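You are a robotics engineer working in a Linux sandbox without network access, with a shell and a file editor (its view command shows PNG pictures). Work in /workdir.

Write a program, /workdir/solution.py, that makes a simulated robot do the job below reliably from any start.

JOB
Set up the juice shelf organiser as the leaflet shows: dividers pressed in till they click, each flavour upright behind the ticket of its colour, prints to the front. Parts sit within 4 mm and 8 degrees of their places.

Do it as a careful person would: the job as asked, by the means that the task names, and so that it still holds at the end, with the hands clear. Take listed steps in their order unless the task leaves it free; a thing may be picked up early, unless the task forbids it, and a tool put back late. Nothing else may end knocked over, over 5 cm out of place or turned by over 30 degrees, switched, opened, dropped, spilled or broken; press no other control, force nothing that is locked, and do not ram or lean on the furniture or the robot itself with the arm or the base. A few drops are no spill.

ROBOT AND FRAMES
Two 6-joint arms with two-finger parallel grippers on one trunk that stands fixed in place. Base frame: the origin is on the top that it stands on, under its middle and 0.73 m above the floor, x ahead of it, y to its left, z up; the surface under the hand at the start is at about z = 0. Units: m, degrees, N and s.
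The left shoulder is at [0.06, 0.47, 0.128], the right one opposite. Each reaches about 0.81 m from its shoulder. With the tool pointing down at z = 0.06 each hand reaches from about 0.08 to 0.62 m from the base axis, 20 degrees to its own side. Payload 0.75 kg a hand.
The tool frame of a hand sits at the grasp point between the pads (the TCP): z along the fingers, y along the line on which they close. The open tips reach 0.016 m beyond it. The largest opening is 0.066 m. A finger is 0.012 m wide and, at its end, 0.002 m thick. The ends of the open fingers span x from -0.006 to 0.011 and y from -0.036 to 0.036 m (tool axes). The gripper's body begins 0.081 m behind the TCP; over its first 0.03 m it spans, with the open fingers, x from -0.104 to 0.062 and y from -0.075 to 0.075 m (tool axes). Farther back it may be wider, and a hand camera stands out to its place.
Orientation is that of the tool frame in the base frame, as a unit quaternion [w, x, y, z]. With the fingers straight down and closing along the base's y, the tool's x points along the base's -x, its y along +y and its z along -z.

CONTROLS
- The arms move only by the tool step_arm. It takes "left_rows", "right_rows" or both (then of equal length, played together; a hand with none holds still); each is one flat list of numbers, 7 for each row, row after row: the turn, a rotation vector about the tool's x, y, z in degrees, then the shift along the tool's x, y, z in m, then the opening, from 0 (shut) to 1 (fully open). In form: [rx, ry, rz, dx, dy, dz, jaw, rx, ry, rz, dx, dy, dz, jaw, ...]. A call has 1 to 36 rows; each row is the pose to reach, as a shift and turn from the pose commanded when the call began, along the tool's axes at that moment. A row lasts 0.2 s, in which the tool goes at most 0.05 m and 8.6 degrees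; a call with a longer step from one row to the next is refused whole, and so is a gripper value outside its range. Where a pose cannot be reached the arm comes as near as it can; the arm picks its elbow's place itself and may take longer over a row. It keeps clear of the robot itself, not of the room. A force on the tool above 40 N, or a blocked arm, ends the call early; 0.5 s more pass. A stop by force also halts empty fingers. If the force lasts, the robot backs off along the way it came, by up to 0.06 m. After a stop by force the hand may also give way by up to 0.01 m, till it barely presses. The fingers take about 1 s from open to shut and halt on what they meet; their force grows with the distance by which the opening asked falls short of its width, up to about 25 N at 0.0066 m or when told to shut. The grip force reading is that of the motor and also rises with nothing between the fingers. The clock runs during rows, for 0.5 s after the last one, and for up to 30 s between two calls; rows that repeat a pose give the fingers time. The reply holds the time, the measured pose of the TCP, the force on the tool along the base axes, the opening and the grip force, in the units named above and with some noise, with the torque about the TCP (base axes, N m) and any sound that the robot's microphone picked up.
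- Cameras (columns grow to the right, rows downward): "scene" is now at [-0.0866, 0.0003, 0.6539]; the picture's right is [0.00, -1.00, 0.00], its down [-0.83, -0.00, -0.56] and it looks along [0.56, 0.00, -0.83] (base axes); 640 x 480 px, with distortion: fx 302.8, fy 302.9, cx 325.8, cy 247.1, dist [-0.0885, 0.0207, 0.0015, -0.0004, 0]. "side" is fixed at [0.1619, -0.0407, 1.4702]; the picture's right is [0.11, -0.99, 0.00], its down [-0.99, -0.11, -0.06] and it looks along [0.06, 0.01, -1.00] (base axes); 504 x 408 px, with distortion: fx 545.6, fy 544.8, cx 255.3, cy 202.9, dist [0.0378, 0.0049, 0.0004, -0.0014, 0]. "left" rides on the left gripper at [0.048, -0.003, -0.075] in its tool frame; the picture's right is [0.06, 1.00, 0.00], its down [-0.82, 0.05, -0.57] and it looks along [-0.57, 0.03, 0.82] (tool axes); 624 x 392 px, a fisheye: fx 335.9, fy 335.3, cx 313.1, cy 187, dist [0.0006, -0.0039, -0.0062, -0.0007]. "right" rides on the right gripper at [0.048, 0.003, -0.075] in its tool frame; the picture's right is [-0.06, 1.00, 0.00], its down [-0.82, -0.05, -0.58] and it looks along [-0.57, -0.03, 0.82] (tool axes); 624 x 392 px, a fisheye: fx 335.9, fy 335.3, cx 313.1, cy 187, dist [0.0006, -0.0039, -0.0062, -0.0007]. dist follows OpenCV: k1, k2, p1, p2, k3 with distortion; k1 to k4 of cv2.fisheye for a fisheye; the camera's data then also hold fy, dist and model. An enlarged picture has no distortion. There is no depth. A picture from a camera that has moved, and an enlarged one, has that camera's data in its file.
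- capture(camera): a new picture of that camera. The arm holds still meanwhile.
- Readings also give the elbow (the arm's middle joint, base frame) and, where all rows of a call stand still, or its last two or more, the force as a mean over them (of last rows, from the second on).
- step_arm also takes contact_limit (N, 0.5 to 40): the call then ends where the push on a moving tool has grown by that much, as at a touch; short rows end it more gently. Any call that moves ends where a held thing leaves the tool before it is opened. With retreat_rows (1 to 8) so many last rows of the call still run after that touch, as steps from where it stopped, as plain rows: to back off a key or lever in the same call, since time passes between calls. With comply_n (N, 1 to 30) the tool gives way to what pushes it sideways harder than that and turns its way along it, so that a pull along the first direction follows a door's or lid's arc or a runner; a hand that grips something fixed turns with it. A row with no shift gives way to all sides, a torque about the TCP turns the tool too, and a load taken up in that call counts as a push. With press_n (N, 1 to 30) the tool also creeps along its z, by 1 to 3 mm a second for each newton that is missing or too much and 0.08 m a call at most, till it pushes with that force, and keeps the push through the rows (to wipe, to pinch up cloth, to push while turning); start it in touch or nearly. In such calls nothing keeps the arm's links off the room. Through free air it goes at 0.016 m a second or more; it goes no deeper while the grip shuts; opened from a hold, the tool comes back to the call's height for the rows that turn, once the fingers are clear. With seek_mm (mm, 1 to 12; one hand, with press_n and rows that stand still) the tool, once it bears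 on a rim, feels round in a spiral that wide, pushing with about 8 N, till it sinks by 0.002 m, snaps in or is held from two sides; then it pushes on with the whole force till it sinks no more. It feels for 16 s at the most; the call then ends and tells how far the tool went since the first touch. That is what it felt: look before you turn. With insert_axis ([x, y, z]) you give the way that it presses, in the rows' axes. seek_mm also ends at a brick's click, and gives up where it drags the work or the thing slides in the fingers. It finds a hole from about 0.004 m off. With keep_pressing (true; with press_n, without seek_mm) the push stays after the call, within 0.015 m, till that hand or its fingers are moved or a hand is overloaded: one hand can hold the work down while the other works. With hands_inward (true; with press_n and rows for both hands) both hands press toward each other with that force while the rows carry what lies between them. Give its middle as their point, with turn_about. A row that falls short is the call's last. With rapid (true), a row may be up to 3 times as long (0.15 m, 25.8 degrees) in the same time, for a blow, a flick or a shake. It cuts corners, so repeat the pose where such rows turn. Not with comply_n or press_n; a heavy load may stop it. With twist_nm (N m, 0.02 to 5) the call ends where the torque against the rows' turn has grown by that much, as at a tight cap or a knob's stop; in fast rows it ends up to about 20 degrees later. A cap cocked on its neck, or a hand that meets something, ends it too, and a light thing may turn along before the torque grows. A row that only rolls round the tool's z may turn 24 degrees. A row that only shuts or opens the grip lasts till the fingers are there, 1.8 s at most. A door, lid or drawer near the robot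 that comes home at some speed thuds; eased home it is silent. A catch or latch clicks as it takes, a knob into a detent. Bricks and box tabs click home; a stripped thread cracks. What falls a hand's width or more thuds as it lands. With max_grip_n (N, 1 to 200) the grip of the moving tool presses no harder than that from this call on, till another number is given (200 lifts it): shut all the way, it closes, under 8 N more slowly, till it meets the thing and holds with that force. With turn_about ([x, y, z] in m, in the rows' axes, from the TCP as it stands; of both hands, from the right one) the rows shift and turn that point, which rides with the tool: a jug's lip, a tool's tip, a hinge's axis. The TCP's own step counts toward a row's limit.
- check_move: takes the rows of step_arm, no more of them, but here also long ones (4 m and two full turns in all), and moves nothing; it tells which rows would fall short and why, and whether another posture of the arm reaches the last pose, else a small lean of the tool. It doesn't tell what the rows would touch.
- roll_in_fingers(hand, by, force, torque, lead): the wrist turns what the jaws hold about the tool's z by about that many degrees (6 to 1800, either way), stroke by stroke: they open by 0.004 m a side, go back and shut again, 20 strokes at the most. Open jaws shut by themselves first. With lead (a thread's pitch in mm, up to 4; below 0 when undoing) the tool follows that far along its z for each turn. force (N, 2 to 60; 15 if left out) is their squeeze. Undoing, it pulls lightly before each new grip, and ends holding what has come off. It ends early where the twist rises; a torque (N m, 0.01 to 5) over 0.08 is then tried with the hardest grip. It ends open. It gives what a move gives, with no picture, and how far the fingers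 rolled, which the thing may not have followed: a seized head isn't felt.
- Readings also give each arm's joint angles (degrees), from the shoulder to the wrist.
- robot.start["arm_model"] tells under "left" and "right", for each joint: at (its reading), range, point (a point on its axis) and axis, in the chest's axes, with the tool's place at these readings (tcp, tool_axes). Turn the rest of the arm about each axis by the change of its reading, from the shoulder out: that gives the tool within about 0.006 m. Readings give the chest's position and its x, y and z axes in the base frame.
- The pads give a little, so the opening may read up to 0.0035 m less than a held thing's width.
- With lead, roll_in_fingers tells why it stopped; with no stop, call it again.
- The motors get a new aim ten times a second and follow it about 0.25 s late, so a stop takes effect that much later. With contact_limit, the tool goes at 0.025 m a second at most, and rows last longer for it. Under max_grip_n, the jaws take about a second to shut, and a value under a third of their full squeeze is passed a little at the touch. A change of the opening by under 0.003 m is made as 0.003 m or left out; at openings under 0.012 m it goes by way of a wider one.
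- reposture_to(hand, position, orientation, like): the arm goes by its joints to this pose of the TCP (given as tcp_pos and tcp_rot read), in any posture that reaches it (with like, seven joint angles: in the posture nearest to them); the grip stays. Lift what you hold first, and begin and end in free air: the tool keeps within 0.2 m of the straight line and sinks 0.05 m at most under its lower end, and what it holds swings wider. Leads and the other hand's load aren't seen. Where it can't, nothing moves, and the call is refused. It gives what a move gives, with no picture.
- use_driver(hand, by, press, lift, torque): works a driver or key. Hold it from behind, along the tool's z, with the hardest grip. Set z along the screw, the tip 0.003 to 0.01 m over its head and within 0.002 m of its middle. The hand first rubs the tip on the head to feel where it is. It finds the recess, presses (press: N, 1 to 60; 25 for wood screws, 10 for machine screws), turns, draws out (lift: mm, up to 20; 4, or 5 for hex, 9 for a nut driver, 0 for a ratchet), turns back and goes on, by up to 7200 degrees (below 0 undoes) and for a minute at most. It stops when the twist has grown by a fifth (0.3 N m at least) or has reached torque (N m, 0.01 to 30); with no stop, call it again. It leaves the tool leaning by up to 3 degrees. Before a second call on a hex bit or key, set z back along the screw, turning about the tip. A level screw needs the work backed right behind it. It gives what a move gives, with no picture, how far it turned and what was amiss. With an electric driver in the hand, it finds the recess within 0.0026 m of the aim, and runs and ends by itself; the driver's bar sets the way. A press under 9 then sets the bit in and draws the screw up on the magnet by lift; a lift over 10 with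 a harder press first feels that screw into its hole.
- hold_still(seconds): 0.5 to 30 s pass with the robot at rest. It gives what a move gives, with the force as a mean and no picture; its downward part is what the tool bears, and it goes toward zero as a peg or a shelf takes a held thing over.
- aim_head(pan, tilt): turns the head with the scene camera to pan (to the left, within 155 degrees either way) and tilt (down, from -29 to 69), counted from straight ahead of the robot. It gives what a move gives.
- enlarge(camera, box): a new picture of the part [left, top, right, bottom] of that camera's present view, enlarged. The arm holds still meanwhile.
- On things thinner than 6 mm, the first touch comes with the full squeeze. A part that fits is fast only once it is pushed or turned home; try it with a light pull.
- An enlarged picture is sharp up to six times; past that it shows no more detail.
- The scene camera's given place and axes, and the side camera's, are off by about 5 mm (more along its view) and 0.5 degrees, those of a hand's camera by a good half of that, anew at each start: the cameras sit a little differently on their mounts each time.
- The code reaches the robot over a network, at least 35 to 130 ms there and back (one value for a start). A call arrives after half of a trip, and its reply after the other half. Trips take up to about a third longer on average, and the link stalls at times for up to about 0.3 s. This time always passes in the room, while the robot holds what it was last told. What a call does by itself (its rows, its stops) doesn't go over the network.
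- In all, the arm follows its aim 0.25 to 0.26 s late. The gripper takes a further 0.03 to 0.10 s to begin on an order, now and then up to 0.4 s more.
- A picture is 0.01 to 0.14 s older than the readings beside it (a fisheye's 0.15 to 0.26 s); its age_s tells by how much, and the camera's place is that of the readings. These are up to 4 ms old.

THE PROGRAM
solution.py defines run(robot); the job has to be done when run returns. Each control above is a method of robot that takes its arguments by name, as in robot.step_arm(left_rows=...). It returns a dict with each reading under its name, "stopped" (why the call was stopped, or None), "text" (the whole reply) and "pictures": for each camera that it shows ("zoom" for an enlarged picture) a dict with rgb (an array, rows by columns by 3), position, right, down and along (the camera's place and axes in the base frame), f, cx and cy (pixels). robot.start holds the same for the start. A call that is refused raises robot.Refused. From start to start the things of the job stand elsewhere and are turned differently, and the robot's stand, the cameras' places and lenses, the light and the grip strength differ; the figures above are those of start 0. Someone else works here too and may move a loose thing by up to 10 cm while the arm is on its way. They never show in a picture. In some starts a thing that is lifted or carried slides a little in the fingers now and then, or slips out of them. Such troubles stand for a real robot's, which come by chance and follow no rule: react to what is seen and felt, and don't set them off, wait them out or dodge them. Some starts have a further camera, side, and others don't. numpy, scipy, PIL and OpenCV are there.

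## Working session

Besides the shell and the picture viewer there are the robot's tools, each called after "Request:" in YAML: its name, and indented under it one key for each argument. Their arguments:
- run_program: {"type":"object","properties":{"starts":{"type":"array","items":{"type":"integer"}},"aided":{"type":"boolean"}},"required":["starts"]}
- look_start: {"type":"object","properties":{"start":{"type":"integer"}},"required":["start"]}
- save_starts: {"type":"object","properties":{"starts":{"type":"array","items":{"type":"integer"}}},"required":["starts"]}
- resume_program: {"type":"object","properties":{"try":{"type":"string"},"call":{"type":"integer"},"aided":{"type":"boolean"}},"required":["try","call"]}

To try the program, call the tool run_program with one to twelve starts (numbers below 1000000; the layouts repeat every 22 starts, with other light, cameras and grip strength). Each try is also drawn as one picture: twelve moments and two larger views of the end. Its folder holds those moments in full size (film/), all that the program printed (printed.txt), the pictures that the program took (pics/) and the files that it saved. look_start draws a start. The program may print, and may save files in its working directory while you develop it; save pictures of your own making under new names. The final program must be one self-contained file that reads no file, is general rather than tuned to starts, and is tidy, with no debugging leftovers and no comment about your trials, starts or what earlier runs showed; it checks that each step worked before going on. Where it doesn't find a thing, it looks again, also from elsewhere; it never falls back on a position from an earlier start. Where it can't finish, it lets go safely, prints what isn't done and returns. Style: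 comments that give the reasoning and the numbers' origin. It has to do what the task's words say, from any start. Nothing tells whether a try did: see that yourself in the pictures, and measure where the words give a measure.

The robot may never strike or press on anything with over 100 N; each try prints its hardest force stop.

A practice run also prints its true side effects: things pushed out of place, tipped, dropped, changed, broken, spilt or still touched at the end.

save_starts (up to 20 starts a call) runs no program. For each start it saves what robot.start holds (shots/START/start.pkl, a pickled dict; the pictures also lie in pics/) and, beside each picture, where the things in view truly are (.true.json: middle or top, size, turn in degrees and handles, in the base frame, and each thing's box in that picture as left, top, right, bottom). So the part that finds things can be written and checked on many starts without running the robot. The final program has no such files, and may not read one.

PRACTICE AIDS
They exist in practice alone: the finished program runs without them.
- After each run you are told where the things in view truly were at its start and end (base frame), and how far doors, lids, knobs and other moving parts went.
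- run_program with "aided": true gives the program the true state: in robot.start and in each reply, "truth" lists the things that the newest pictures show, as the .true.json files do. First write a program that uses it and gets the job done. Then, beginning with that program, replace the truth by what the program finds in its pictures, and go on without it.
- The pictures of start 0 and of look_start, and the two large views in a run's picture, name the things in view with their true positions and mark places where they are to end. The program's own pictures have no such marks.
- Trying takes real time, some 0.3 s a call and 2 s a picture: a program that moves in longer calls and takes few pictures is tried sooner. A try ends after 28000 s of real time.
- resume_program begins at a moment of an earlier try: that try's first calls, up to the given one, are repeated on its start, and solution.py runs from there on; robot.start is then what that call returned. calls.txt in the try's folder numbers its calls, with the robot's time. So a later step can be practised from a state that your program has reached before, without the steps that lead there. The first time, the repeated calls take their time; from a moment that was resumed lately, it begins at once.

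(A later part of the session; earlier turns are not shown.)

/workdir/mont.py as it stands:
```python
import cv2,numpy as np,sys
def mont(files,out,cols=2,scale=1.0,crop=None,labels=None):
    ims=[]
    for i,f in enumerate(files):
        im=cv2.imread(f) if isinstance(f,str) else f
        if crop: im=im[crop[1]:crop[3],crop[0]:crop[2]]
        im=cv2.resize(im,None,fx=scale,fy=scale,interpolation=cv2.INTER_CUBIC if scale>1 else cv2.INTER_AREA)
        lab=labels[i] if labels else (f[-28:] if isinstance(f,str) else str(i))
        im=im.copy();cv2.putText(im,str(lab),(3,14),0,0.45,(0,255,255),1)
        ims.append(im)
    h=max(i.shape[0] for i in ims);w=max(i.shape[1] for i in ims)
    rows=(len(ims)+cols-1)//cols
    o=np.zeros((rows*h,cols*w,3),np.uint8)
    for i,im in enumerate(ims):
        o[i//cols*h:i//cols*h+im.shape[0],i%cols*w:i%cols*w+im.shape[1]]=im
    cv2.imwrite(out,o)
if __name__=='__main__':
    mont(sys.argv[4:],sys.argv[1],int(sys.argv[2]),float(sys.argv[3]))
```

```bash
cd /workdir && cat src/a_math.py src/b_vision.py
```

```text
import copy
import itertools
import math

import cv2
import numpy as np
from scipy.optimize import least_squares
from scipy.spatial import ConvexHull, cKDTree
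from scipy.spatial.transform import Rotation

# ------------------------------------------------------------------ poses
# A pose is a 4 x 4 matrix.  Lengths are metres and angles radians, unless a name says otherwise.

MM = 1e-3
DEG = math.pi / 180
EX, EY, EZ = np.eye(3)


def unit(v):
    v = np.asarray(v, float)
    return v / np.maximum(np.linalg.norm(v, axis=-1, keepdims=True), 1e-12)


def rot(vector):
    return cv2.Rodrigues(np.asarray(vector, float))[0]


def rotvec(R):
    return Rotation.from_matrix(R[:3, :3]).as_rotvec()


def pose(R=None, p=(0, 0, 0)):
    T = np.eye(4)
    if R is not None:
        T[:3, :3] = R
    T[:3, 3] = p
    return T


def shift(x=0.0, y=0.0, z=0.0):
    return pose(None, (x, y, z))


def turn(axis, angle):
    return pose(rot(np.asarray(axis, float) * angle))


def flat_pose(x, y, z, yaw):
    return pose(rot(EZ * yaw), (x, y, z))


def inv(T):
    return pose(T[:3, :3].T, -T[:3, :3].T @ T[:3, 3])


def apply(T, points):
    return np.asarray(points, float) @ T[:3, :3].T + T[:3, 3]


def nudge(T, d):
    """T shifted by d[:3] and turned about its own origin by d[3:], both in the outer axes."""
    return pose(rot(d[3:]) @ T[:3, :3], T[:3, 3] + d[:3])


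def between(A, B):
    """The nudge that takes A to B."""
    return np.r_[B[:3, 3] - A[:3, 3], rotvec(B[:3, :3] @ A[:3, :3].T)]


def apart(A, B):
    """Distance and angle between two poses."""
    d = between(A, B)
    return np.linalg.norm(d[:3]), np.linalg.norm(d[3:])


def yaw_of(T):
    return math.atan2(T[1, 0], T[0, 0])


def tilt_of(T):
    return math.acos(min(1.0, max(-1.0, T[2, 2])))


def wrap(angle):
    return (angle + math.pi) % (2 * math.pi) - math.pi


# ------------------------------------------------------------------ shapes


class Solid:
    """A convex piece: the hull of some points, grown by the radius of its rounded edges."""

    def __init__(self, points, radius=0.0):
        self.core, self.radius = np.asarray(points, float), radius
        hull = ConvexHull(self.core)
        eq = hull.equations
        first = np.sort(np.unique(np.round(eq, 5) + 0.0, axis=0, return_index=True)[1])
        self.planes = eq[first] - [0, 0, 0, radius]
        self.triangles = [(self.core[s], e[:3]) for s, e in zip(hull.simplices, eq)]
        self.edges = []
        for i, others in enumerate(hull.neighbors):
            for k, j in enumerate(others):
                if i < j and eq[i, :3] @ eq[j, :3] < 0.9995:
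                    a, b = self.core[np.delete(hull.simplices[i], k)]
                    self.edges.append((a, b, eq[i, :3], eq[j, :3]))
        self.middle = (self.core.min(0) + self.core.max(0)) / 2
        self.size = np.linalg.norm(self.core - self.middle, axis=1).max() + radius


def block(x0, x1, y0, y1, z0, z1, radius=0.0):
    """A box between the given faces, in millimetres."""
    r = radius
    corners = list(itertools.product((x0 + r, x1 - r), (y0 + r, y1 - r), (z0 + r, z1 - r)))
    return Solid(np.array(corners) * MM, r * MM)


def prism(half_width, outline, radius=0.0):
    """A plate across x whose (y, z) outline is given in millimetres."""
    return Solid(np.array([(s * (half_width - radius), y, z) for y, z in outline for s in (-1, 1)]) * MM,
                 radius * MM)


def frame_lines(middle, u, v, shade=0):
    """The sides of a rectangle (middle and half sides in mm) that is drawn on the face looking along u x v.
    Shade is 1 where it is lighter than its surroundings, -1 where darker, else 0."""
    m, u, v = (np.array(a, float) * MM for a in (middle, u, v))
    n = unit(np.cross(u, v))
    return [(m + a - b, m + a + b, n, unit(a), shade) for a, b in ((u, v), (-u, v), (v, u), (-v, u))]


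class Shape:
    """Convex pieces and drawn lines, with the points along their edges that are looked for in pictures."""
    PITCH = 1.5 * MM

    def __init__(self, solids, lines=(), shade=0):
        self.solids = solids
        self.corners = np.vstack([s.core + s.radius * np.sign(s.core - s.middle) for s in solids])
        self.middle = (self.corners.min(0) + self.corners.max(0)) / 2
        self.size = np.linalg.norm(self.corners - self.middle, axis=1).max()
        rows = []
        edges = [(a, b, n1, n2, unit(n1 + n2), s.radius, k, shade)
                 for k, s in enumerate(solids) for a, b, n1, n2 in s.edges]
        for a, b, n1, n2, out, radius, k, sign in edges + [(a, b, n, n, o, 0, -1, s) for a, b, n, o, s in lines]:
            count = max(1, round(np.linalg.norm(b - a) / self.PITCH))
            for t in (np.arange(count) + 0.5) / count:
                rows.append(np.r_[a + t * (b - a), unit(b - a), n1, n2, out, radius, k, sign])
        self.samples = np.array(rows)
        rims = self.samples[self.samples[:, 16] >= 0][::3]
        self.rim = np.vstack([rims[:, :3] + rims[:, 15:16] * rims[:, 12:15]] + [s.core for s in solids])
        self._skin = None

    @property
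    def skin(self):
        """Points about 4 mm apart on the surface, and their normals."""
        if self._skin is None:
            rows = []
            for s in self.solids:
                for plane in s.planes:
                    n = plane[:3]
                    u = unit(np.cross(n, EX if abs(n[0]) < 0.9 else EY))
                    v = np.cross(n, u)
                    a, b = (np.linspace(w.min(), w.max(), 2 + int(np.ptp(w) / (4 * MM)))
                            for w in (s.core @ u, s.core @ v))
                    p = (a[:, None, None] * u + b[None, :, None] * v - plane[3] * n).reshape(-1, 3)
                    p = p[depth_in(s.planes, p) < 0.2 * MM]
                    rows.append(np.c_[p, np.tile(n, (len(p), 1))])
            rims = self.samples[self.samples[:, 16] >= 0][::2]
            rows.append(np.c_[rims[:, :3] + rims[:, 15:16] * rims[:, 12:15], rims[:, 12:15]])
            self._skin = np.vstack(rows)
        return self._skin


def depth_in(planes, points):
    """Below zero inside a convex piece; outside, a lower bound of the distance to it."""
    return (planes[:, :3] @ points.T + planes[:, 3:]).max(0)


class Body:
    """A shape at a pose."""

    def __init__(self, shape, T, name="", tint=None):
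        self.shape, self.T, self.name, self.tint = shape, T, name, tint

    @property
    def middle(self):
        return apply(self.T, self.shape.middle)

    @property
    def corners(self):
        return apply(self.T, self.shape.corners)


def hidden(points, eye, bodies, owner=None, pieces=None):
    """Which points lie behind a body, seen from the eye.  A point's own convex piece doesn't count;
    lines are drawn on the first piece."""
    out = np.zeros(len(points), bool)
    rays = unit(points - eye)
    for body in bodies:
        to = body.middle - eye
        near = np.flatnonzero(~out & (to @ to - np.maximum(rays @ to, 0) ** 2 < body.shape.size ** 2))
        if not len(near):
            continue
        back = inv(body.T)
        p, e = apply(back, points[near]), apply(back, eye)
        for k, solid in enumerate(body.shape.solids):
            # Pieces are shrunk a little, so that an edge lying on one isn't hidden by it.
            at_p = solid.planes[:, :3] @ p.T + solid.planes[:, 3:] + 0.35 * MM
            rate = (solid.planes[:, :3] @ e + solid.planes[:, 3] + 0.35 * MM)[:, None] - at_p
            t = -at_p / np.where(np.abs(rate) < 1e-12, 1e-12, rate)
            enter = np.where(rate < -1e-12, t, 0).max(0).clip(0)
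            hit = enter < np.where(rate >= -1e-12, t, 1).min(0).clip(None, 1)
            if body is owner:
                hit &= np.maximum(pieces[near], 0) != k
            out[near[hit]] = True
    return out


# ------------------------------------------------------------------ pictures


def camera_pose(picture):
    axes = np.array([picture["right"], picture["down"], picture["along"]], float).T
    u, _, vt = np.linalg.svd(axes)
    return pose(u @ vt, picture["position"])


class View:
    """A picture without distortion.  Its camera sits at `mount` on `rig`, which has a pose T.
    `blockers` are the parts of the robot that may stand in the way."""

    def __init__(self, rgb, f, centre, rig, mount=None, blockers=()):
        self.rgb, self.f, self.centre = rgb, f, np.array(centre, float)
        self.rig, self.mount, self.blockers = rig, np.eye(4) if mount is None else mount, list(blockers)
        self.size = np.array(rgb.shape[1::-1])
        self.made = {}

    @property
    def T(self):
        return self.rig.T @ self.mount

    def on(self, rig):
        """The same picture, with its camera on another rig."""
        twin = copy.copy(self)
        twin.rig = rig
        return twin

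    def level(self, blur):
        """Square roots of the colours, which even out dim and bright starts, smoothed by `blur` pixels."""
        if blur not in self.made:
            roots = np.sqrt(self.rgb.astype(np.float32) + 2)
            roots /= max(4.0, float(np.percentile(roots[::4, ::4], 80)))
            self.made[blur] = cv2.GaussianBlur(roots, (0, 0), blur)
        return self.made[blur]

    def project(self, points):
        c = apply(inv(self.T), points)
        return c[..., :2] / np.maximum(c[..., 2:], 1e-3) * self.f + self.centre

    def rays(self, uv):
        uv = np.asarray(uv, float)
        return np.concatenate([(uv - self.centre) / self.f, np.ones(uv.shape[:-1] + (1,))], -1) @ self.T[:3, :3].T

    def on_level(self, uv, z):
        """Where the rays of pixels meet the height z."""
        rays, eye = self.rays(uv), self.T[:3, 3]
        return eye + rays * ((z - eye[2]) / rays[..., 2])[..., None]

    def shows(self, uv, border=3):
        return ((uv > border) & (uv < self.size - 1 - border)).all(-1)


def lookup(image, uv):
    """The image at sub-pixel places; uv has the shape (rows, columns, 2)."""
    uv = uv.astype(np.float32)
    return cv2.remap(image, uv[..., 0], uv[..., 1], cv2.INTER_LINEAR, borderMode=cv2.BORDER_REPLICATE)


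# ------------------------------------------------------------------ fitting shapes to pictures


class Outline:
    """The edge points of one body that one view should show, about `gap` pixels apart."""

    def __init__(self, view, body, others, gap=5.0, most=500):
        self.view, self.body = view, body
        T, eye = body.T, view.T[:3, 3]
        scale = view.f / np.linalg.norm(body.middle - eye)
        s = body.shape.samples[::max(1, round(gap / (Shape.PITCH * scale)))]
        sight = unit(apply(inv(T), eye) - s[:, :3])
        front1, front2 = (s[:, 6:9] * sight).sum(1), (s[:, 9:12] * sight).sum(1)
        keep = (np.maximum(front1, front2) > 0.03) & (np.abs((s[:, 3:6] * sight).sum(1)) < 0.97)
        keep &= (s[:, 16] >= 0) | (front1 > 0.15)
        keep &= view.shows(view.project(apply(T, s[:, :3])), 4)
        s, sight, rim = s[keep], sight[keep], (np.minimum(front1, front2) <= 0.03)[keep]
        # A rounded edge is seen where the line of sight grazes it if it is a rim, else at its middle.
        across = unit(np.cross(s[:, 3:6], sight))
        across *= np.where((across * s[:, 12:15]).sum(1) < 0, -1, 1)[:, None]
        points = apply(T, s[:, :3] + s[:, 15:16] * np.where(rim[:, None], across, s[:, 12:15]))
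        across = across @ T[:3, :3].T
        blockers = [b for b in others if b is not body] + view.blockers + [body]
        keep = np.flatnonzero(~hidden(points, eye, blockers, body, s[:, 16]) & (points[:, 2] > -3 * MM))
        keep = keep[np.linspace(0, len(keep) - 1, min(most, len(keep))).astype(int)]
        self.points, s, across = points[keep], s[keep], across[keep]
        self.drawn = s[:, 16] < 0
        beyond = self.points + 1.2 * MM * across + 0.2 * unit(self.points - eye)
        self.outer = rim[keep] & ~self.drawn & ~hidden(beyond, eye, [body])
        self.shade = np.where(self.drawn | self.outer, s[:, 17], 0)
        self.uv = view.project(self.points)
        along = unit(view.project(self.points + 0.2 * MM * s[:, 3:6] @ T[:3, :3].T) - self.uv)
        self.normal = along[:, ::-1] * [1, -1]
        outward = view.project(self.points + 0.2 * MM * across) - self.uv
        self.normal *= np.where((self.normal * outward).sum(1) < 0, -1, 1)[:, None]

    def __len__(self):
        return len(self.points)

    def search(self, reach):
        """The three strongest edges within `reach` pixels across each point: offsets and strengths (0 to 1)."""
        step = 1.0 if reach <= 12 else 2.0
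        offsets = np.arange(-math.ceil(reach / step) - 2, math.ceil(reach / step) + 3) * step
        line = self.uv[:, None] + offsets[None, :, None] * self.normal[:, None]
        side = 2.0 * self.normal[:, None, ::-1] * [1, -1]
        image = self.view.level(0.8 * step)
        profile = sum(lookup(image, line + k * side) for k in (-1, 0, 1)) / 3
        slope = (profile[:, 2:] - profile[:, :-2]) / 2
        size = np.linalg.norm(slope, axis=2)
        size[slope.sum(2) * self.shade[:, None] > 0] *= 0.15  # the wrong side is the lighter one
        a, b, c = size[:, :-2], size[:, 1:-1], size[:, 2:]
        peaks = np.where((b >= a) & (b > c), b, 0)
        place = offsets[2:-2] + step * 0.5 * (a - c) / np.minimum(a - 2 * b + c, -1e-9) * (peaks > 0)
        best = np.argsort(-peaks / (1 + 0.5 * (offsets[2:-2] / reach) ** 2), axis=1)[:, :3]
        # Grain makes slopes of up to 0.008 a pixel; 0.04 is a plain edge.
        strength = np.clip((np.take_along_axis(peaks, best, 1) - 0.008) / 0.032, 0, 1)
        self.offsets, self.strength = np.take_along_axis(place, best, 1), np.sqrt(strength)

    def slopes(self, origin):
        """Pixels across the edge for each unit of a nudge of the points about `origin`."""
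        T = self.view.T
        c = apply(inv(T), self.points)
        g = np.c_[self.normal, -(self.normal * c[:, :2]).sum(1) / c[:, 2]] * self.view.f / c[:, 2:]
        g = g @ T[:3, :3].T
        return np.c_[g, np.cross(self.points - origin, g)]

    def met(self, within=1.3):
        """For each point, how well the picture has an edge there (0 to 1)."""
        self.search(3)
        return (self.strength * np.exp(-0.5 * (self.offsets / within) ** 2)).max(1)


def near_to(item, T, metres, radians):
    """A belief that the pose of a body or rig is near T: spreads along and about the base axes."""
    spread = np.r_[np.broadcast_to(metres, 3), np.broadcast_to(radians, 3)]
    T = T.copy()
    return [item], lambda P: between(T, P) / spread


def align(views, seen, others, free, beliefs, reaches=(12, 6, 3, 3), most=500):
    """Moves the bodies and rigs in `free` till the edges of the bodies in `seen` lie on those of the pictures.
    A belief is a list of free items and a function of their poses that gives errors in units of their spread.
    Returns the covariance of the nudges."""
    index = {id(item): slice(6 * k, 6 * k + 6) for k, item in enumerate(free)}
    count = 6 * len(free)
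    H = np.eye(count)
    for reach in reaches:
        H0, g0 = np.eye(count), np.zeros(count)
        for items, errors in beliefs:
            poses = [item.T for item in items]
            e = errors(*poses)
            J = np.zeros((len(e), count))
            for k, item in enumerate(items):
                if id(item) in index:
                    J[:, index[id(item)]] = np.array(
                        [errors(*poses[:k], nudge(item.T, d), *poses[k + 1:]) - e for d in 1e-4 * np.eye(6)]).T / 1e-4
            H0, g0 = H0 + J.T @ J, g0 - J.T @ e
        rows, offsets, strength = [np.zeros((0, count))], [np.zeros((0, 3))], [np.zeros((0, 3))]
        for view, body in itertools.product(views, seen):
            if id(view.rig) not in index and id(body) not in index:
                continue
            line = Outline(view, body, others, most=most)
            if len(line) < 4:
                continue
            line.search(reach)
            J = np.zeros((len(line), count))
            if id(body) in index:
                J[:, index[id(body)]] += line.slopes(body.T[:3, 3])
            if id(view.rig) in index:
                J[:, index[id(view.rig)]] -= line.slopes(view.rig.T[:3, 3])
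            rows.append(J)
            offsets.append(line.offsets)
            # Creases inside a body are fainter than rims and drawn lines, and mislead a search from afar.
            strength.append(line.strength * np.where(line.outer | line.drawn, 1.0, 0.4 * (reach < 6))[:, None])
        J, offsets, strength = np.vstack(rows), np.vstack(offsets), np.vstack(strength)
        d = np.zeros(count)
        for width in np.geomspace(0.6 * reach, max(0.7, 0.2 * reach), 6):
            miss = offsets - (J @ d)[:, None]
            weight = strength / (1 + (miss / width) ** 2) ** 2
            pick = weight.argmax(1)[:, None]
            w = np.take_along_axis(weight, pick, 1)[:, 0] / max(1.5, width) ** 2
            H = H0 + (J * w[:, None]).T @ J
            d = np.linalg.solve(H, g0 + J.T @ (w * np.take_along_axis(offsets, pick, 1)[:, 0]))
        for item in free:
            item.T = nudge(item.T, d[index[id(item)]])
    return np.linalg.inv(H)


def support(views, body, others, within=1.3):
    """The share of a body's rims and drawn lines that the pictures bear out, and how many points tell so."""
    met = []
    for view in views:
        line = Outline(view, body, others)
        if len(line):
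            met.append(line.met(within)[line.outer | line.drawn])
    met = np.concatenate(met + [np.zeros(0)])
    return (float(met.mean()) if len(met) else 0.0), len(met)


def edge_maps(image, plain):
    """How well each pixel is an edge across each of 12 directions: of any kind, and growing lighter that way.
    A slope of `plain` counts in full."""
    gx, gy = (cv2.Sobel(image, cv2.CV_32F, i, 1 - i, scale=1 / 8) for i in (1, 0))
    total = np.sqrt((gx * gx + gy * gy).sum(2)) + 1e-6
    maps = np.zeros((12, 2) + total.shape, np.float32)
    for k in range(6):
        g = gx * math.cos(k * math.pi / 6) + gy * math.sin(k * math.pi / 6)
        size = np.sqrt((g * g).sum(2))
        size, rising = np.minimum(size / plain, 1) * (size / total) ** 3, g.sum(2) > 0
        maps[k], maps[k + 6] = (size, size * rising), (size, size * ~rising)
    return maps


def edge_bins(outward, shade):
    n = outward * np.where(shade > 0, -1, 1)[:, None]
    return np.round(np.arctan2(n[:, 1], n[:, 0]) / (math.pi / 6)).astype(int) % 12


def slide(view, seen, others, reach, rolls=(0.0,), scales=(1.0,), count=1):
    """Coarse search: the best shifts, rolls and scalings of the bodies' outlines in the picture, within `reach`
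    pixels.  Each comes as the pose that the camera would have, were it the camera that is off."""
    lines = [Outline(view, body, others, gap=8, most=250) for body in seen]
    lines = [line for line in lines if len(line)]
    if not lines:
        return []
    clear = np.concatenate([line.outer | line.drawn for line in lines])
    uv, normal, points, shade = (np.concatenate([getattr(line, key) for line in lines])[clear]
                                 for key in ("uv", "normal", "points", "shade"))
    if len(uv) < 8:
        return []
    k = 3  # the search runs on a picture this many times smaller
    small = cv2.resize(view.level(1.6), None, fx=1 / k, fy=1 / k, interpolation=cv2.INTER_AREA)
    r = math.ceil(reach / k)
    maps = np.pad(edge_maps(small, 0.05), ((0, 0), (0, 0), (2 * r + 40,) * 2, (2 * r + 40,) * 2), constant_values=0.15)
    middle, found = uv.mean(0), []
    for roll, scale in itertools.product(rolls, scales):
        R = rot(EZ * roll)[:2, :2]
        moved = middle + scale * (uv - middle) @ R.T
        bins = edge_bins(normal @ R.T, shade)
        cells = np.clip(np.round((moved + 0.5) / k - 0.5).astype(int), -30, view.size // k + 30) + r + 40
        score = sum(maps[b, int(s != 0), y:y + 2 * r + 1, x:x + 2 * r + 1] for b, s, (x, y) in zip(bins, shade, cells))
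        tops = np.argwhere(score == cv2.dilate(score, np.ones((5, 5))))
        for y, x in tops[np.argsort(-score[tuple(tops.T)])[:count]]:
            found.append((score[y, x] / len(uv), roll, scale, k * np.array([x - r, y - r])))
    out = []
    T, target = view.T, points.mean(0)
    for score, roll, scale, offset in sorted(found, key=lambda f: -f[0]):
        if all(np.linalg.norm(offset - other) > 4 * k for _, other in out) and len(out) < count:
            was, now = unit(view.rays(middle)), unit(view.rays(middle + offset))
            R = rot(np.cross(now, was)) @ rot(-roll * now)
            eye = target + (T[:3, 3] - target) / scale
            out.append((pose(R @ T[:3, :3], eye), offset))
    return [T for T, _ in out]
```

```bash
cd /workdir && cat src/c_parts.py src/d_find.py dev.py
```

```text
# ------------------------------------------------------------------ the things of the job
# Sizes are in millimetres and were measured in enlarged pictures of the parts.  Every part has its origin in the
# middle of its underside, z up and its front towards -y, as it will stand in the deck.

LANES = (-66, 0, 66)
SLOTS = (-99, -33, 33, 99)
FLAVOURS = ("guava", "litchi", "orange")
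HOLDER_SOCKETS = ((85, -25), (85, 45), (85, 115))
RACK_SLOTS = (3, -33, -69, -105)
BAR_SLOTS = (75, 0, -75)


def ring_lines(middle, u, v, sides):
    """A light disc, drawn on the face that looks along u x v."""
    m, u, v = (np.array(a, float) * MM for a in (middle, u, v))
    rim = [math.cos(a) * u + math.sin(a) * v for a in np.linspace(0, 2 * math.pi, sides + 1)]
    return [(m + a, m + b, unit(np.cross(u, v)), unit(a + b), 1) for a, b in zip(rim, rim[1:])]


def deck_shape():
    lines = []
    for x in LANES:
        for side in (-14, 14):
            lines += frame_lines((x + side, 6, 16.2), (2, 0, 0), (0, 66, 0), 1)
        # The holes' dark walls begin under a chamfer of 1.6 mm.
        lines += frame_lines((x, -66, 14.4), (25.3, 0, 0), (0, 2.3, 0), -1)
        lines += frame_lines((x, 36, 14.4), (8.3, 0, 0), (0, 11.3, 0), -1)
    for x in SLOTS:
        lines += frame_lines((x, 0, 14.4), (2.3, 0, 0), (0, 70.3, 0), -1)
    return Shape([block(-112, 112, -80, 80, 0, 16)], lines)


def tray_shape():
    lines = [line for x, y in HOLDER_SOCKETS for line in frame_lines((x, y, 20.1), (9.9, 0, 0), (0, 12.9, 0))]
    return Shape([block(-130, 130, -150, 150, 0, 8), block(-109, 109, -116, -94, 8, 22),
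                  block(-113.3, 11.3, -12.4, 142.6, 8, 22), block(68, 102, -45, 135, 8, 20)], lines)


def carton_shape():
    lines = []
    for s in (-1, 1):
        lines += ring_lines((0, 19 * s, 65), (-19 * s, 0, 0), (0, 0, 19), 16)
        lines += frame_lines((23.5 * s, 0, 66), (0, 15 * s, 0), (0, 0, 19), 1)
        for a, b, n in (((-22, 19, 25.5), (22, 19, 25.5), EY), ((23.5, -17.5, 25.5), (23.5, 17.5, 25.5), EX)):
            lines.append((np.array(a) * [s, s, 1] * MM, np.array(b) * [s, s, 1] * MM, s * n, EZ, 1))
    return Shape([block(-23.5, 23.5, -19, 19, 0, 120, 1.5)], lines)


def carton_marks():
    """Points on a carton with their normals, and whether each has the flavour's colour (1) or is pale (0)."""
    rows = [(x, y, 120, 0, 0, 1, 1) for x, y in ((0, 0), (-13, 11), (13, -11), (0, 10), (0, -10))]
    for s in (-1, 1):
        wide = [(x, z, 1) for x in (-17, 0, 17) for z in (33, 92, 114)] + [(-19, 14, 0), (19, 14, 0), (0, 4, 0)]
        wide += [(16 * math.cos(a), 65 + 16 * math.sin(a), 0) for a in np.radians([0, 135, 180, 225, 270, 315])]
        rows += [(-s * x, 19 * s, z, 0, s, 0, own) for x, z, own in wide]
        narrow = [(y, z, own) for y in (-10, 0, 10) for z, own in ((12, 0), (36, 1), (55, 0), (76, 0), (98, 1))]
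        rows += [(23.5 * s, y, z, s, 0, 0, own) for y, z, own in narrow]
    return np.array(rows, float) * [MM, MM, MM, 1, 1, 1, 1]


def finger_shape(side):
    """One finger of a shut hand, in the tool's frame: the wedge of the last 50 mm, the loop and the carriage."""
    def piece(*levels):
        return Solid(np.array([(x, side * y, z) for z, xs, ys in levels for x in xs for y in ys]) * MM)

    wedge = ((16, (-1.4, 8.5), (-0.1, 1.4)), (-34, (-20.6, 18.5), (5.1, 23.8)))
    shape = Shape([piece(*wedge), piece(wedge[1], (-50, (-27, 28), (6.5, 27.5)), (-62, (-26, 28), (7, 27.5))),
                   piece((-62, (-20, 20), (7, 27)), (-82, (-20, 20), (7, 27)))])
    # Only the wedge's straight edges are exact enough to measure by.
    shape.samples = shape.samples[(shape.samples[:, 16] == 0) & (shape.samples[:, 2] > -33 * MM)]
    return shape


def plate_across_y(half_thickness, outline):
    return Solid(np.array([(x, y, z) for x, z in outline for y in (-half_thickness, half_thickness)]) * MM)


DECK, TRAY, CARTON, CARTON_MARKS = deck_shape(), tray_shape(), carton_shape(), carton_marks()
CARTON_COLOURED = Shape([block(-23.5, 23.5, -19, 19, 25.5, 120)])
BOARD = Shape([block(-130, 130, -150, 150, 0, 8)])
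WOOD_PATCH = Shape(BOARD.solids, shade=1)
DIVIDER = Shape([prism(2, [(-69.5, 0.5), (69.5, 0.5), (69.5, 35.8), (53.8, 51.5), (-53.8, 51.5), (-69.5, 35.8)], 0.5)])
TICKET = Shape([block(-25, 25, -2, 2, 0, 46, 0.5)])
STOP = Shape([block(-18, 18, -14, -10, 10.5, 72.5, 1), block(-18, 18, -14, 14, 10.5, 15.5, 1),
              block(-8, 8, -11, 11, 0, 12, 1), prism(3, [(-11, 14), (12.3, 14), (12.3, 15.5), (-11, 55)], 0.7)],
             shade=-1)
# An A3 sheet; its dark rectangle is the view from above, with the lanes' colours in it.
LEAFLET = Shape([block(-210, 210, 0, 3, 0, 297)], frame_lines((148.5, 0, 66), (45.5, 0, 0), (0, 0, 32.5), -1))
LEAFLET_LEAN = 30 * DEG
FINGERS = {side: finger_shape(side) for side in (-1, 1)}
# The rail, the body, the hand camera on its stalk, and the housing opposite on its bracket.
PALM = Shape([block(-28, 22, -75, 75, -106, -80), block(-40, 30, -23, 23, -140, -86),
              plate_across_y(9, [(40, -85), (51, -74), (62, -85), (51, -96), (22, -93), (22, -85)]),
              plate_across_y(23, [(-76, -143), (-61, -118), (-101, -95), (-118, -123)]),
              block(-72, -38, -15, 15, -138, -113)])
# ------------------------------------------------------------------ finding things in pictures


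class Rig:
    """Whatever carries a camera; fits move its pose T."""

    def __init__(self, T):
        self.T = T


def reproject(views, rig, mount, f, centre, size):
    """One view made of several that were taken from the same point."""
    rgb = np.zeros((size[1], size[0], 3), np.uint8)
    out = View(rgb, f, centre, rig, mount, views[0].blockers)
    covered = np.zeros(rgb.shape[:2], bool)
    for view in views:
        K, K_out = (np.array([[v.f, 0, v.centre[0]], [0, v.f, v.centre[1]], [0, 0, 1]]) for v in (view, out))
        H = K_out @ out.T[:3, :3].T @ view.T[:3, :3] @ np.linalg.inv(K)
        source = cv2.GaussianBlur(view.rgb, (0, 0), 0.4 * view.f / f) if view.f > 1.5 * f else view.rgb
        part = cv2.warpPerspective(source, H, tuple(size), borderMode=cv2.BORDER_REPLICATE)
        inside = cv2.warpPerspective(np.ones(view.rgb.shape[:2], np.uint8), H, tuple(size), flags=cv2.INTER_NEAREST) > 0
        both = inside & covered
        if both.sum() > 500:
            # The camera brightens dark parts of its view; the overlap tells by how much.
            part = cv2.convertScaleAbs(part, alpha=rgb[both].mean() / max(1.0, part[both].mean()))
        fresh = inside if covered.any() else np.ones_like(inside)
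        rgb[fresh] = part[fresh]
        covered |= inside
    return out


def top_view(view, pixel, z):
    """The view turned to look straight down; what lies at the height z then keeps its size wherever it is."""
    eye = view.T[:3, 3]
    down = pose(np.array([-EY, -EX, -EZ]).T, eye)
    centre = ((REACHED[1][1] - eye[1]) / pixel, (REACHED[0][1] - eye[0]) / pixel)
    size = [int(np.ptp(span) / pixel) for span in REACHED[::-1]]
    return reproject([view], view.rig, inv(view.rig.T) @ down, (eye[2] - z) / pixel, centre, size)


# The part of the top that the arms can work on, with room for the leaflet behind it: x and y.
REACHED = ((-0.04, 0.76), (-0.72, 0.72))


def search_flat(view, shape, z, turns, count, span=(-0.72, 0.72)):
    """Where a flat thing may lie: its edges at the height z are slid over the whole top, at each of the turns."""
    pixel = 3 * MM
    top = top_view(view, pixel / 2, z)
    small = cv2.resize(top.level(1.4), None, fx=0.5, fy=0.5, interpolation=cv2.INTER_AREA)
    pad = int(shape.size / pixel) + 2
    maps = np.pad((edge_maps(small, 0.035) * 255).astype(np.uint8), ((0, 0), (0, 0), (pad, pad), (pad, pad)))
    s = shape.samples[(np.abs(shape.samples[:, 2] - z) < 2 * MM) & (np.abs(shape.samples[:, 5]) < 0.1)]
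    s = s[np.linspace(0, len(s) - 1, 200).astype(int)]
    left, right = (int((REACHED[1][1] - y) / pixel) for y in span[::-1])
    rows, columns = small.shape[0], min(right, small.shape[1]) - left
    best, best_turn = np.zeros((rows, columns), np.uint16), np.zeros((rows, columns))
    for angle in turns:
        R = rot(EZ * angle)
        cells = np.round(-(s[:, :3] @ R.T)[:, 1::-1] / pixel).astype(int) + [pad + left, pad]
        bins = edge_bins(-(s[:, 12:15] @ R.T)[:, 1::-1], s[:, 17])
        score = np.zeros_like(best)
        for b, shade, (u, v) in zip(bins, s[:, 17], cells):
            score += maps[b, int(shade != 0), v:v + rows, u:u + columns]
        best_turn[score > best] = angle
        best = np.maximum(best, score)
    tops = np.argwhere(best == cv2.dilate(best, np.ones((9, 9))))
    tops = tops[np.argsort(-best[tuple(tops.T)].astype(int))[:count]]
    return [flat_pose(*top.on_level((2 * (u + left) + 0.5, 2 * v + 0.5), z)[:2], 0, best_turn[v, u]) for v, u in tops]


def lies_flat(body, metres=0.02, radians=5 * DEG):
    """A belief that a body lies on the top, about where it is thought to be."""
    T = flat_pose(*body.T[:2, 3], 0, yaw_of(body.T))
    return near_to(body, T, (metres, metres, 0.1 * MM), (0.03 * DEG, 0.03 * DEG, radians))


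def best_fit(view, shape, poses, others, name):
    """The best of some rough poses on the top, and its support.  The camera is free to be a little off."""
    found = []
    for T in poses:
        rig = Rig(view.rig.T)
        loose, body = view.on(rig), Body(shape, T, name)
        beliefs = [lies_flat(body), near_to(rig, rig.T, 5 * MM, 0.1 * DEG)]
        align([loose], [body], others, [body, rig], beliefs, (10, 6, 3, 3), most=300)
        found.append((support([loose], body, others)[0], body))
    return max(found, key=lambda f: f[0])


def leaflet_pose(x, y, yaw):
    return flat_pose(x, y, 0, yaw) @ turn(EX, -LEAFLET_LEAN)


def find_leaflet(view, others):
    """The leaflet stands somewhere behind the work and faces the robot."""
    found = []
    for x, y in itertools.product((0.5, 0.6), (-0.15, 0.0, 0.15)):
        body = Body(LEAFLET, leaflet_pose(x, y, -90 * DEG), "leaflet")
        for camera in slide(view, [body], others, 130, np.radians([-4, -2, 0, 2, 4]), (0.96, 0.98, 1, 1.02, 1.04)):
            T = view.T @ inv(camera) @ body.T
            foot = view.on_level(view.project(T[:3, 3]), 0)
            body.T = leaflet_pose(foot[0], foot[1], yaw_of(T))
            align([view], [body], others, [body], [near_to(body, body.T, (0.03, 0.03, 2 * MM), (DEG, DEG, 8 * DEG))],
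                  (30, 20, 12, 6, 3), most=300)
            found.append((support([view], body, others, 2.0)[0], body))
    return max(found, key=lambda f: f[0], default=(0.0, None))


def tints(view):
    """How much each pixel looks like each flavour, like wood, and like a black back stop (0 to 1)."""
    if "tints" not in view.made:
        image = cv2.GaussianBlur(view.rgb.astype(np.float32) + 1, (0, 0), 1.0)
        # White is the colour of the bright, dull pixels, which are mostly the top's.
        few = image[::5, ::5]
        dull = few[cv2.cvtColor(few, cv2.COLOR_RGB2HSV)[..., 1] < 0.25]
        dull = dull if len(dull) > 50 else few.reshape(-1, 3)
        white = np.median(dull[dull.sum(1) >= np.percentile(dull.sum(1), 65)], axis=0)
        hue, rich, light = cv2.split(cv2.cvtColor(image / white, cv2.COLOR_RGB2HSV))

        def above(x, middle, width):
            return np.clip((x - middle) / width + 0.5, 0, 1)

        def hues(middle, half):
            return above(half, np.abs((hue - middle + 180) % 360 - 180), 8)

        # Wood has the hue of the orange cartons; they are richer by 0.3, whatever the camera makes of both.
        warm = hues(32, 17) * above(rich, 0.22, 0.08)
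        wood = rich[(warm > 0.5) & (rich < 0.66)]
        orange = above(rich, (np.median(wood) if len(wood) > 0.02 * rich.size else 0.46) + 0.22, 0.08)
        lit = above(light, 0.4, 0.15)
        view.made["tints"] = dict(
            guava=hues(103, 25) * above(rich, 0.33, 0.1) * lit, litchi=hues(350, 20) * above(rich, 0.42, 0.1) * lit,
            orange=warm * orange * above(light, 0.55, 0.15), wood=warm * (1 - orange),
            stop=(1 - above(light, 0.39, 0.14)) * (1 - above(rich * light, 0.11, 0.05)))
    return view.made["tints"]


def silhouette(view, body, canvas, value=1, scale=1.0, origin=(0, 0)):
    for solid in body.shape.solids:
        points = apply(body.T, solid.core + 0.7 * solid.radius * np.sign(solid.core - solid.middle))
        if apply(inv(view.T), points)[:, 2].min() > 5 * MM:
            uv = (view.project(points) - origin) * scale
            cv2.fillConvexPoly(canvas, cv2.convexHull(np.round(uv * 8).astype(np.int32)), value, shift=3)
    return canvas


def gap_under(shape, T, supports):
    """How far a thing is from resting on the top or on one of the supports; below zero if it is sunk in."""
    points = apply(T, shape.rim)
    gap = points[:, 2].min()
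    for body in supports:
        if np.linalg.norm(body.middle - apply(T, shape.middle)) < body.shape.size + shape.size:
            inside = apply(inv(body.T), points)
            gap = min([gap] + [depth_in(solid.planes, inside).min() for solid in body.shape.solids])
    return gap


def rests(body, supports, spread=0.7 * MM):
    return [body], lambda T: np.array([gap_under(body.shape, T, supports) / spread])


def turns_about_z(ups, step, span=360):
    """Orientations in which each of the given directions of a thing points up."""
    out = []
    for up in unit(ups):
        axis = np.cross(up, EZ)
        R = rot((unit(axis) if np.linalg.norm(axis) > 1e-6 else EX) * math.acos(up[2]))
        out += [rot(EZ * a) @ R for a in np.radians(np.arange(0, span, step))]
    return np.array(out)


def all_round(count):
    k = np.arange(count) + 0.5
    z, angle = 1 - 2 * k / count, k * math.pi * (3 - math.sqrt(5))
    return np.c_[np.sqrt(1 - z * z) * np.cos(angle), np.sqrt(1 - z * z) * np.sin(angle), z]


def face_ups(shape):
    """The up directions of a thing that lies on a broad face of its hull."""
    hull = ConvexHull(np.vstack([solid.core for solid in shape.solids]))
    areas = {}
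    for simplex, plane in zip(hull.simplices, hull.equations):
        a, b, c = hull.points[simplex]
        key = tuple(np.round(-plane[:3], 2) + 0.0)
        areas[key] = areas.get(key, 0) + np.linalg.norm(np.cross(b - a, c - a)) / 2
    return np.array([key for key, area in areas.items() if area > 200 * MM * MM])


# A carton stands, or lies flat, or has one end up on the deck or a board.  A back stop may lean any way.
CARTON_TURNS = np.vstack([turns_about_z([EZ, -EZ], 10, 180),
                          turns_about_z([side + tip * EZ for side in (EX, EY) for tip in (-0.22, 0, 0.22)], 10)])
STOP_TURNS = np.vstack([turns_about_z(face_ups(STOP), 12), turns_about_z(all_round(110), 18)])


def match_silhouettes(view, shape, tinted, turns, like, unseen, seed, level, count):
    """The poses near the pixel `seed`, on a support at the height `level`, in which the tinted part of a shape best
    covers the pixels that look like it.  Pixels that are `unseen` count for nothing."""
    cells, play = 48, 11
    anchor = view.on_level(seed, level + 0.5 * shape.size)
    scale = cells / (2.5 * shape.size * view.f / apply(inv(view.T), anchor)[2])
    origin = np.array(seed) - cells / 2 / scale
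    to_patch = np.c_[scale * np.eye(2), play - scale * origin]
    blur = max(0.5, 0.4 / scale)
    wanted, rival = (cv2.warpAffine(cv2.GaussianBlur(image, (0, 0), blur), to_patch, (cells + 2 * play,) * 2)
                     for image in ((2 * like - 1) * (1 - unseen), like * (1 - unseen)))
    lowest = np.einsum("nj,pj->np", turns[:, 2], shape.corners - tinted.middle).min(1)
    middles = view.on_level(np.tile(seed, (len(turns), 1)), level - lowest)
    inside = np.zeros((len(turns), cells, cells), np.uint8)
    for solid in tinted.solids:
        points = np.einsum("nij,pj->npi", turns, solid.core - tinted.middle) + middles[:, None]
        for canvas, uv in zip(inside, np.round((view.project(points) - origin) * scale * 8).astype(np.int32)):
            cv2.fillConvexPoly(canvas, cv2.convexHull(uv), 1, shift=3)
    around = np.array([cv2.dilate(canvas, np.ones((5, 5), np.uint8)) for canvas in inside]) - inside
    score = 0
    for masks, patch, weight in ((inside, wanted, 1.0), (around, rival, -0.7)):
        shifted = np.lib.stride_tricks.sliding_window_view(patch, (cells, cells)).reshape(-1, cells * cells)
        score = score + weight * masks.reshape(len(turns), -1).astype(np.float32) @ shifted.T
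    poses = []
    for k in np.argsort(-score.max(1))[:12 * count]:
        v, u = divmod(score[k].argmax(), 2 * play + 1)
        middle = view.on_level(seed + (np.array([u, v]) - play) / scale, level - lowest[k])
        T = pose(turns[k], middle - turns[k] @ tinted.middle)
        if len(poses) < count and all(apart(T, other)[1] > 24 * DEG or apart(T, other)[0] > 0.02 for other in poses):
            poses.append(T)
    return poses


def tint_agreement(views, body, others):
    """The share of the seen points of a carton or back stop that have the colour that they should have."""
    marks = CARTON_MARKS if body.shape is CARTON else np.c_[STOP.skin[::5], np.ones(len(STOP.skin[::5]))]
    points, normals = apply(body.T, marks[:, :3]), marks[:, 3:6] @ body.T[:3, :3].T
    agreed = [np.zeros(0)]
    for view in views:
        eye, uv = view.T[:3, 3], view.project(points)
        seen = ((normals * unit(eye - points)).sum(1) > 0.25) & view.shows(uv)
        seen &= ~hidden(points, eye, [b for b in others if b is not body] + view.blockers)
        if seen.any():
            agreed.append(1 - np.abs(lookup(tints(view)[body.tint], uv[None, seen])[0] - marks[seen, 6]))
    agreed = np.concatenate(agreed)
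    return float(agreed.mean()) if len(agreed) else 0.0


def quality(views, body, others):
    """How well the pictures bear out a loose thing's pose (0 to 1).  Few seen edges prove little."""
    share, count = support(views, body, others)
    return share * count / (count + 6) * tint_agreement(views, body, others) ** 2


def settle_fit(views, body, others, supports, reaches=(14, 10, 6, 4, 3, 3)):
    beliefs = [near_to(body, body.T, 15 * MM, 14 * DEG), rests(body, supports)]
    align(views, [body], others, [body], beliefs, reaches, most=220)
    return quality(views, body, others)


def level_at(place, supports):
    """The height of the broad support under a place."""
    return max([0.0] + [body.shape.solids[0].core[:, 2].max() for body in supports if body.shape.size > 0.1 and
                        depth_in(body.shape.solids[0].planes, apply(inv(body.T), [[*place[:2], 4 * MM]]))[0] < 0])


def fit_near(view, tint, seed, others, supports, unseen, count=8):
    """The likeliest poses of a carton or back stop at a pixel, best first, each with its quality."""
    shape, tinted, turns = (STOP, STOP, STOP_TURNS) if tint == "stop" else (CARTON, CARTON_COLOURED, CARTON_TURNS)
    level = min(8 * MM, level_at(view.on_level(seed, 0.03), supports))
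    found = []
    for T in match_silhouettes(view, shape, tinted, turns, tints(view)[tint], unseen, seed, level, count):
        body = Body(shape, T, tint, tint)
        found.append((settle_fit([view], body, others, supports), body))
    return sorted(found, key=lambda f: -f[0])


def seeds(view, like, size, floor):
    """The middles of patches of a tint that are about `size` across or more, the fullest first."""
    span = size * view.f / np.linalg.norm(view.on_level(view.size / 2, 0.03) - view.T[:3, 3])
    k = max(1, int(span / 10))
    small = cv2.GaussianBlur(cv2.resize(like, None, fx=1 / k, fy=1 / k, interpolation=cv2.INTER_AREA), (0, 0),
                             0.42 * span / k)
    tops = np.argwhere((small == cv2.dilate(small, np.ones((9, 9)))) & (small > floor))
    return [(k * (np.array([u, v]) + 0.5) - 0.5) for v, u in tops[np.argsort(-small[tuple(tops.T)])]]
import json,glob,pickle,sys,os
exec(open('/workdir/src/a_math.py').read())
from mont import mont
np.set_printoptions(precision=2,suppress=True,linewidth=170)
def load(f):
    p=json.load(open(f.replace('.png','.json')))
    for k in ('position','right','down','along'): p[k]=np.array(p[k])
    p['rgb']=cv2.imread(f)[:,:,::-1].copy()
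    return p
def gam(im,g=0.6): return (255*(im/255.)**g).astype(np.uint8)
def zooms(run): return [load(f) for f in sorted(glob.glob(f'/workdir/runs/{run}/pics/*zoom.png'))]
for _f in ('b_vision','c_parts','d_find'): exec(open(f'/workdir/src/{_f}.py').read())
def mkview(p,rig=None): return View(p['rgb'],p['f'],(p['cx'],p['cy']),rig or Rig(camera_pose(p)))
def draw(view,bodies,others=None,s=1.5,g=0.6,gap=3):
    im=cv2.resize(gam(view.rgb,g)[:,:,::-1].copy(),None,fx=s,fy=s,interpolation=cv2.INTER_CUBIC)
    for b in bodies:
        l=Outline(view,b,bodies if others is None else others,gap=gap,most=3000)
        if not len(l): continue
        m=l.met()
        for uv,k in zip(l.uv,m):
            cv2.circle(im,tuple(int(round(x*16)) for x in ((uv+.5)*s-.5)),12,(0,255,0) if k>.4 else (0,0,255),-1,cv2.LINE_AA,4)
    return im
U=np.array([MM]*3+[DEG]*3)
def rectify(view,O,u,v,ur,vr,s=6,g=.7,grid=10):
    """plane O+u*a+v*b (mm); a to the right, b up"""
    a=np.arange(ur[0],ur[1],1/s); b=np.arange(vr[1],vr[0],-1/s)
    P=np.array(O)+a[None,:,None]*MM*np.array(u)+b[:,None,None]*MM*np.array(v)
    uv=view.project(P).astype(np.float32)
    im=gam(cv2.remap(view.rgb,uv[...,0],uv[...,1],cv2.INTER_CUBIC),g)[:,:,::-1].copy(); o=im.copy()
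    for x in range(math.ceil(ur[0]/grid)*grid,int(ur[1]),grid):
        X=int((x-ur[0])*s); cv2.line(o,(X,0),(X,9999),(255,0,0),1); 
        if x%(2*grid)==0: cv2.putText(im,str(x),(X+1,28),0,.4,(255,0,0)); cv2.putText(o,str(x),(X+1,28),0,.4,(255,0,0))
    for y in range(math.ceil(vr[0]/grid)*grid,int(vr[1]),grid):
        Y=int((vr[1]-y)*s); cv2.line(o,(0,Y),(9999,Y),(255,0,0),1); 
        if y%(2*grid)==0: cv2.putText(im,str(y),(0,Y-2),0,.4,(255,0,0));cv2.putText(o,str(y),(0,Y-2),0,.4,(255,0,0))
    return cv2.addWeighted(im,.7,o,.3,0)
def scene_rig(run='005_start20'):
    log,tr=pickle.load(open(f'/workdir/runs/{run}/log.pkl','rb'))
    Z=zooms(run); d=[t for t in tr if t['name']=='lane deck'][0]
    D=Body(deck_shape(),flat_pose(*d['centre'][:2],0,d['yaw']*DEG))
    rig=Rig(camera_pose(Z[3])); V=[mkview(p,rig) for p in Z[3:8]]; T0=rig.T.copy()
    rig.T=slide(V[0],[D],[],60,[-.02,0,.02])[0]
    align(V[:1],[D],[],[rig],[near_to(rig,T0,.01,2*DEG)]); align(V,[D],[],[rig],[near_to(rig,T0,.01,2*DEG)],(6,3,3))
    return rig
def tune(make,par,cases,steps=(1,.4,.15),verbose=True,sym=None):
    """cases: list of (views, Body, others, free(list), beliefs); coordinate search on support"""
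    def score():
        sh=make(**par); tot=0;n=0
        for views,b,others,free,bel in cases:
            b.shape=sh
            if free: align(views,[b],others,free,bel,(3,3))
            for v in views:
                l=Outline(v,b,others,gap=2,most=3000)
                if len(l): m=l.met(1.0); tot+=m.sum(); n+=len(m)
        return tot/n
    best=score()
    for st in steps:
        for rep in range(2):
            for k in par:
                for sg in (1,-1):
                    moved=False
                    while True:
                        par[k]+=sg*st
                        try: s=score()
                        except Exception: s=0
                        if s>best+1e-4: best=s; moved=True
                        else: par[k]-=sg*st; break
                    if moved: break
        best=score()
    print('%.3f'%best,{k:round(v,2) for k,v in par.items()})
def rundir(s): return f'009_start{s}' if s==8 or s>10 else f'008_start{s}'
def mosaic(pics,f=1100.):
    x0=min(-p['cx']/p['f'] for p in pics); x1=max((639-p['cx'])/p['f'] for p in pics)
    y0=min(-p['cy']/p['f'] for p in pics); y1=max((479-p['cy'])/p['f'] for p in pics)
    W,H=int((x1-x0)*f),int((y1-y0)*f); cx,cy=-x0*f,-y0*f
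    out=np.zeros((H,W,3),np.uint8)
    for p in pics:
        k=f/p['f']; A=np.array([[k,0,cx-k*p['cx']],[0,k,cy-k*p['cy']]])
        cv2.warpAffine(p['rgb'],A,(W,H),out,cv2.INTER_LINEAR,cv2.BORDER_TRANSPARENT)
    return dict(pics[0],rgb=out,f=f,cx=cx,cy=cy)

def scene(s,f=1100.):
    Z=zooms(rundir(s))[:12]; rig=Rig(camera_pose(Z[0])); m=mosaic(Z,f)
    V=[mkview(p,rig) for p in Z]; V=V[5:7]+V[9:11]+V[1:3]+[V[i] for i in (4,8,0,7,11,3)]
    return reproject(V,rig,np.eye(4),f,(m['cx'],m['cy']),m['rgb'].shape[1::-1])
def truth(s):
    return pickle.load(open(f'/workdir/runs/{rundir(s)}/log.pkl','rb'))[0]
import time
```

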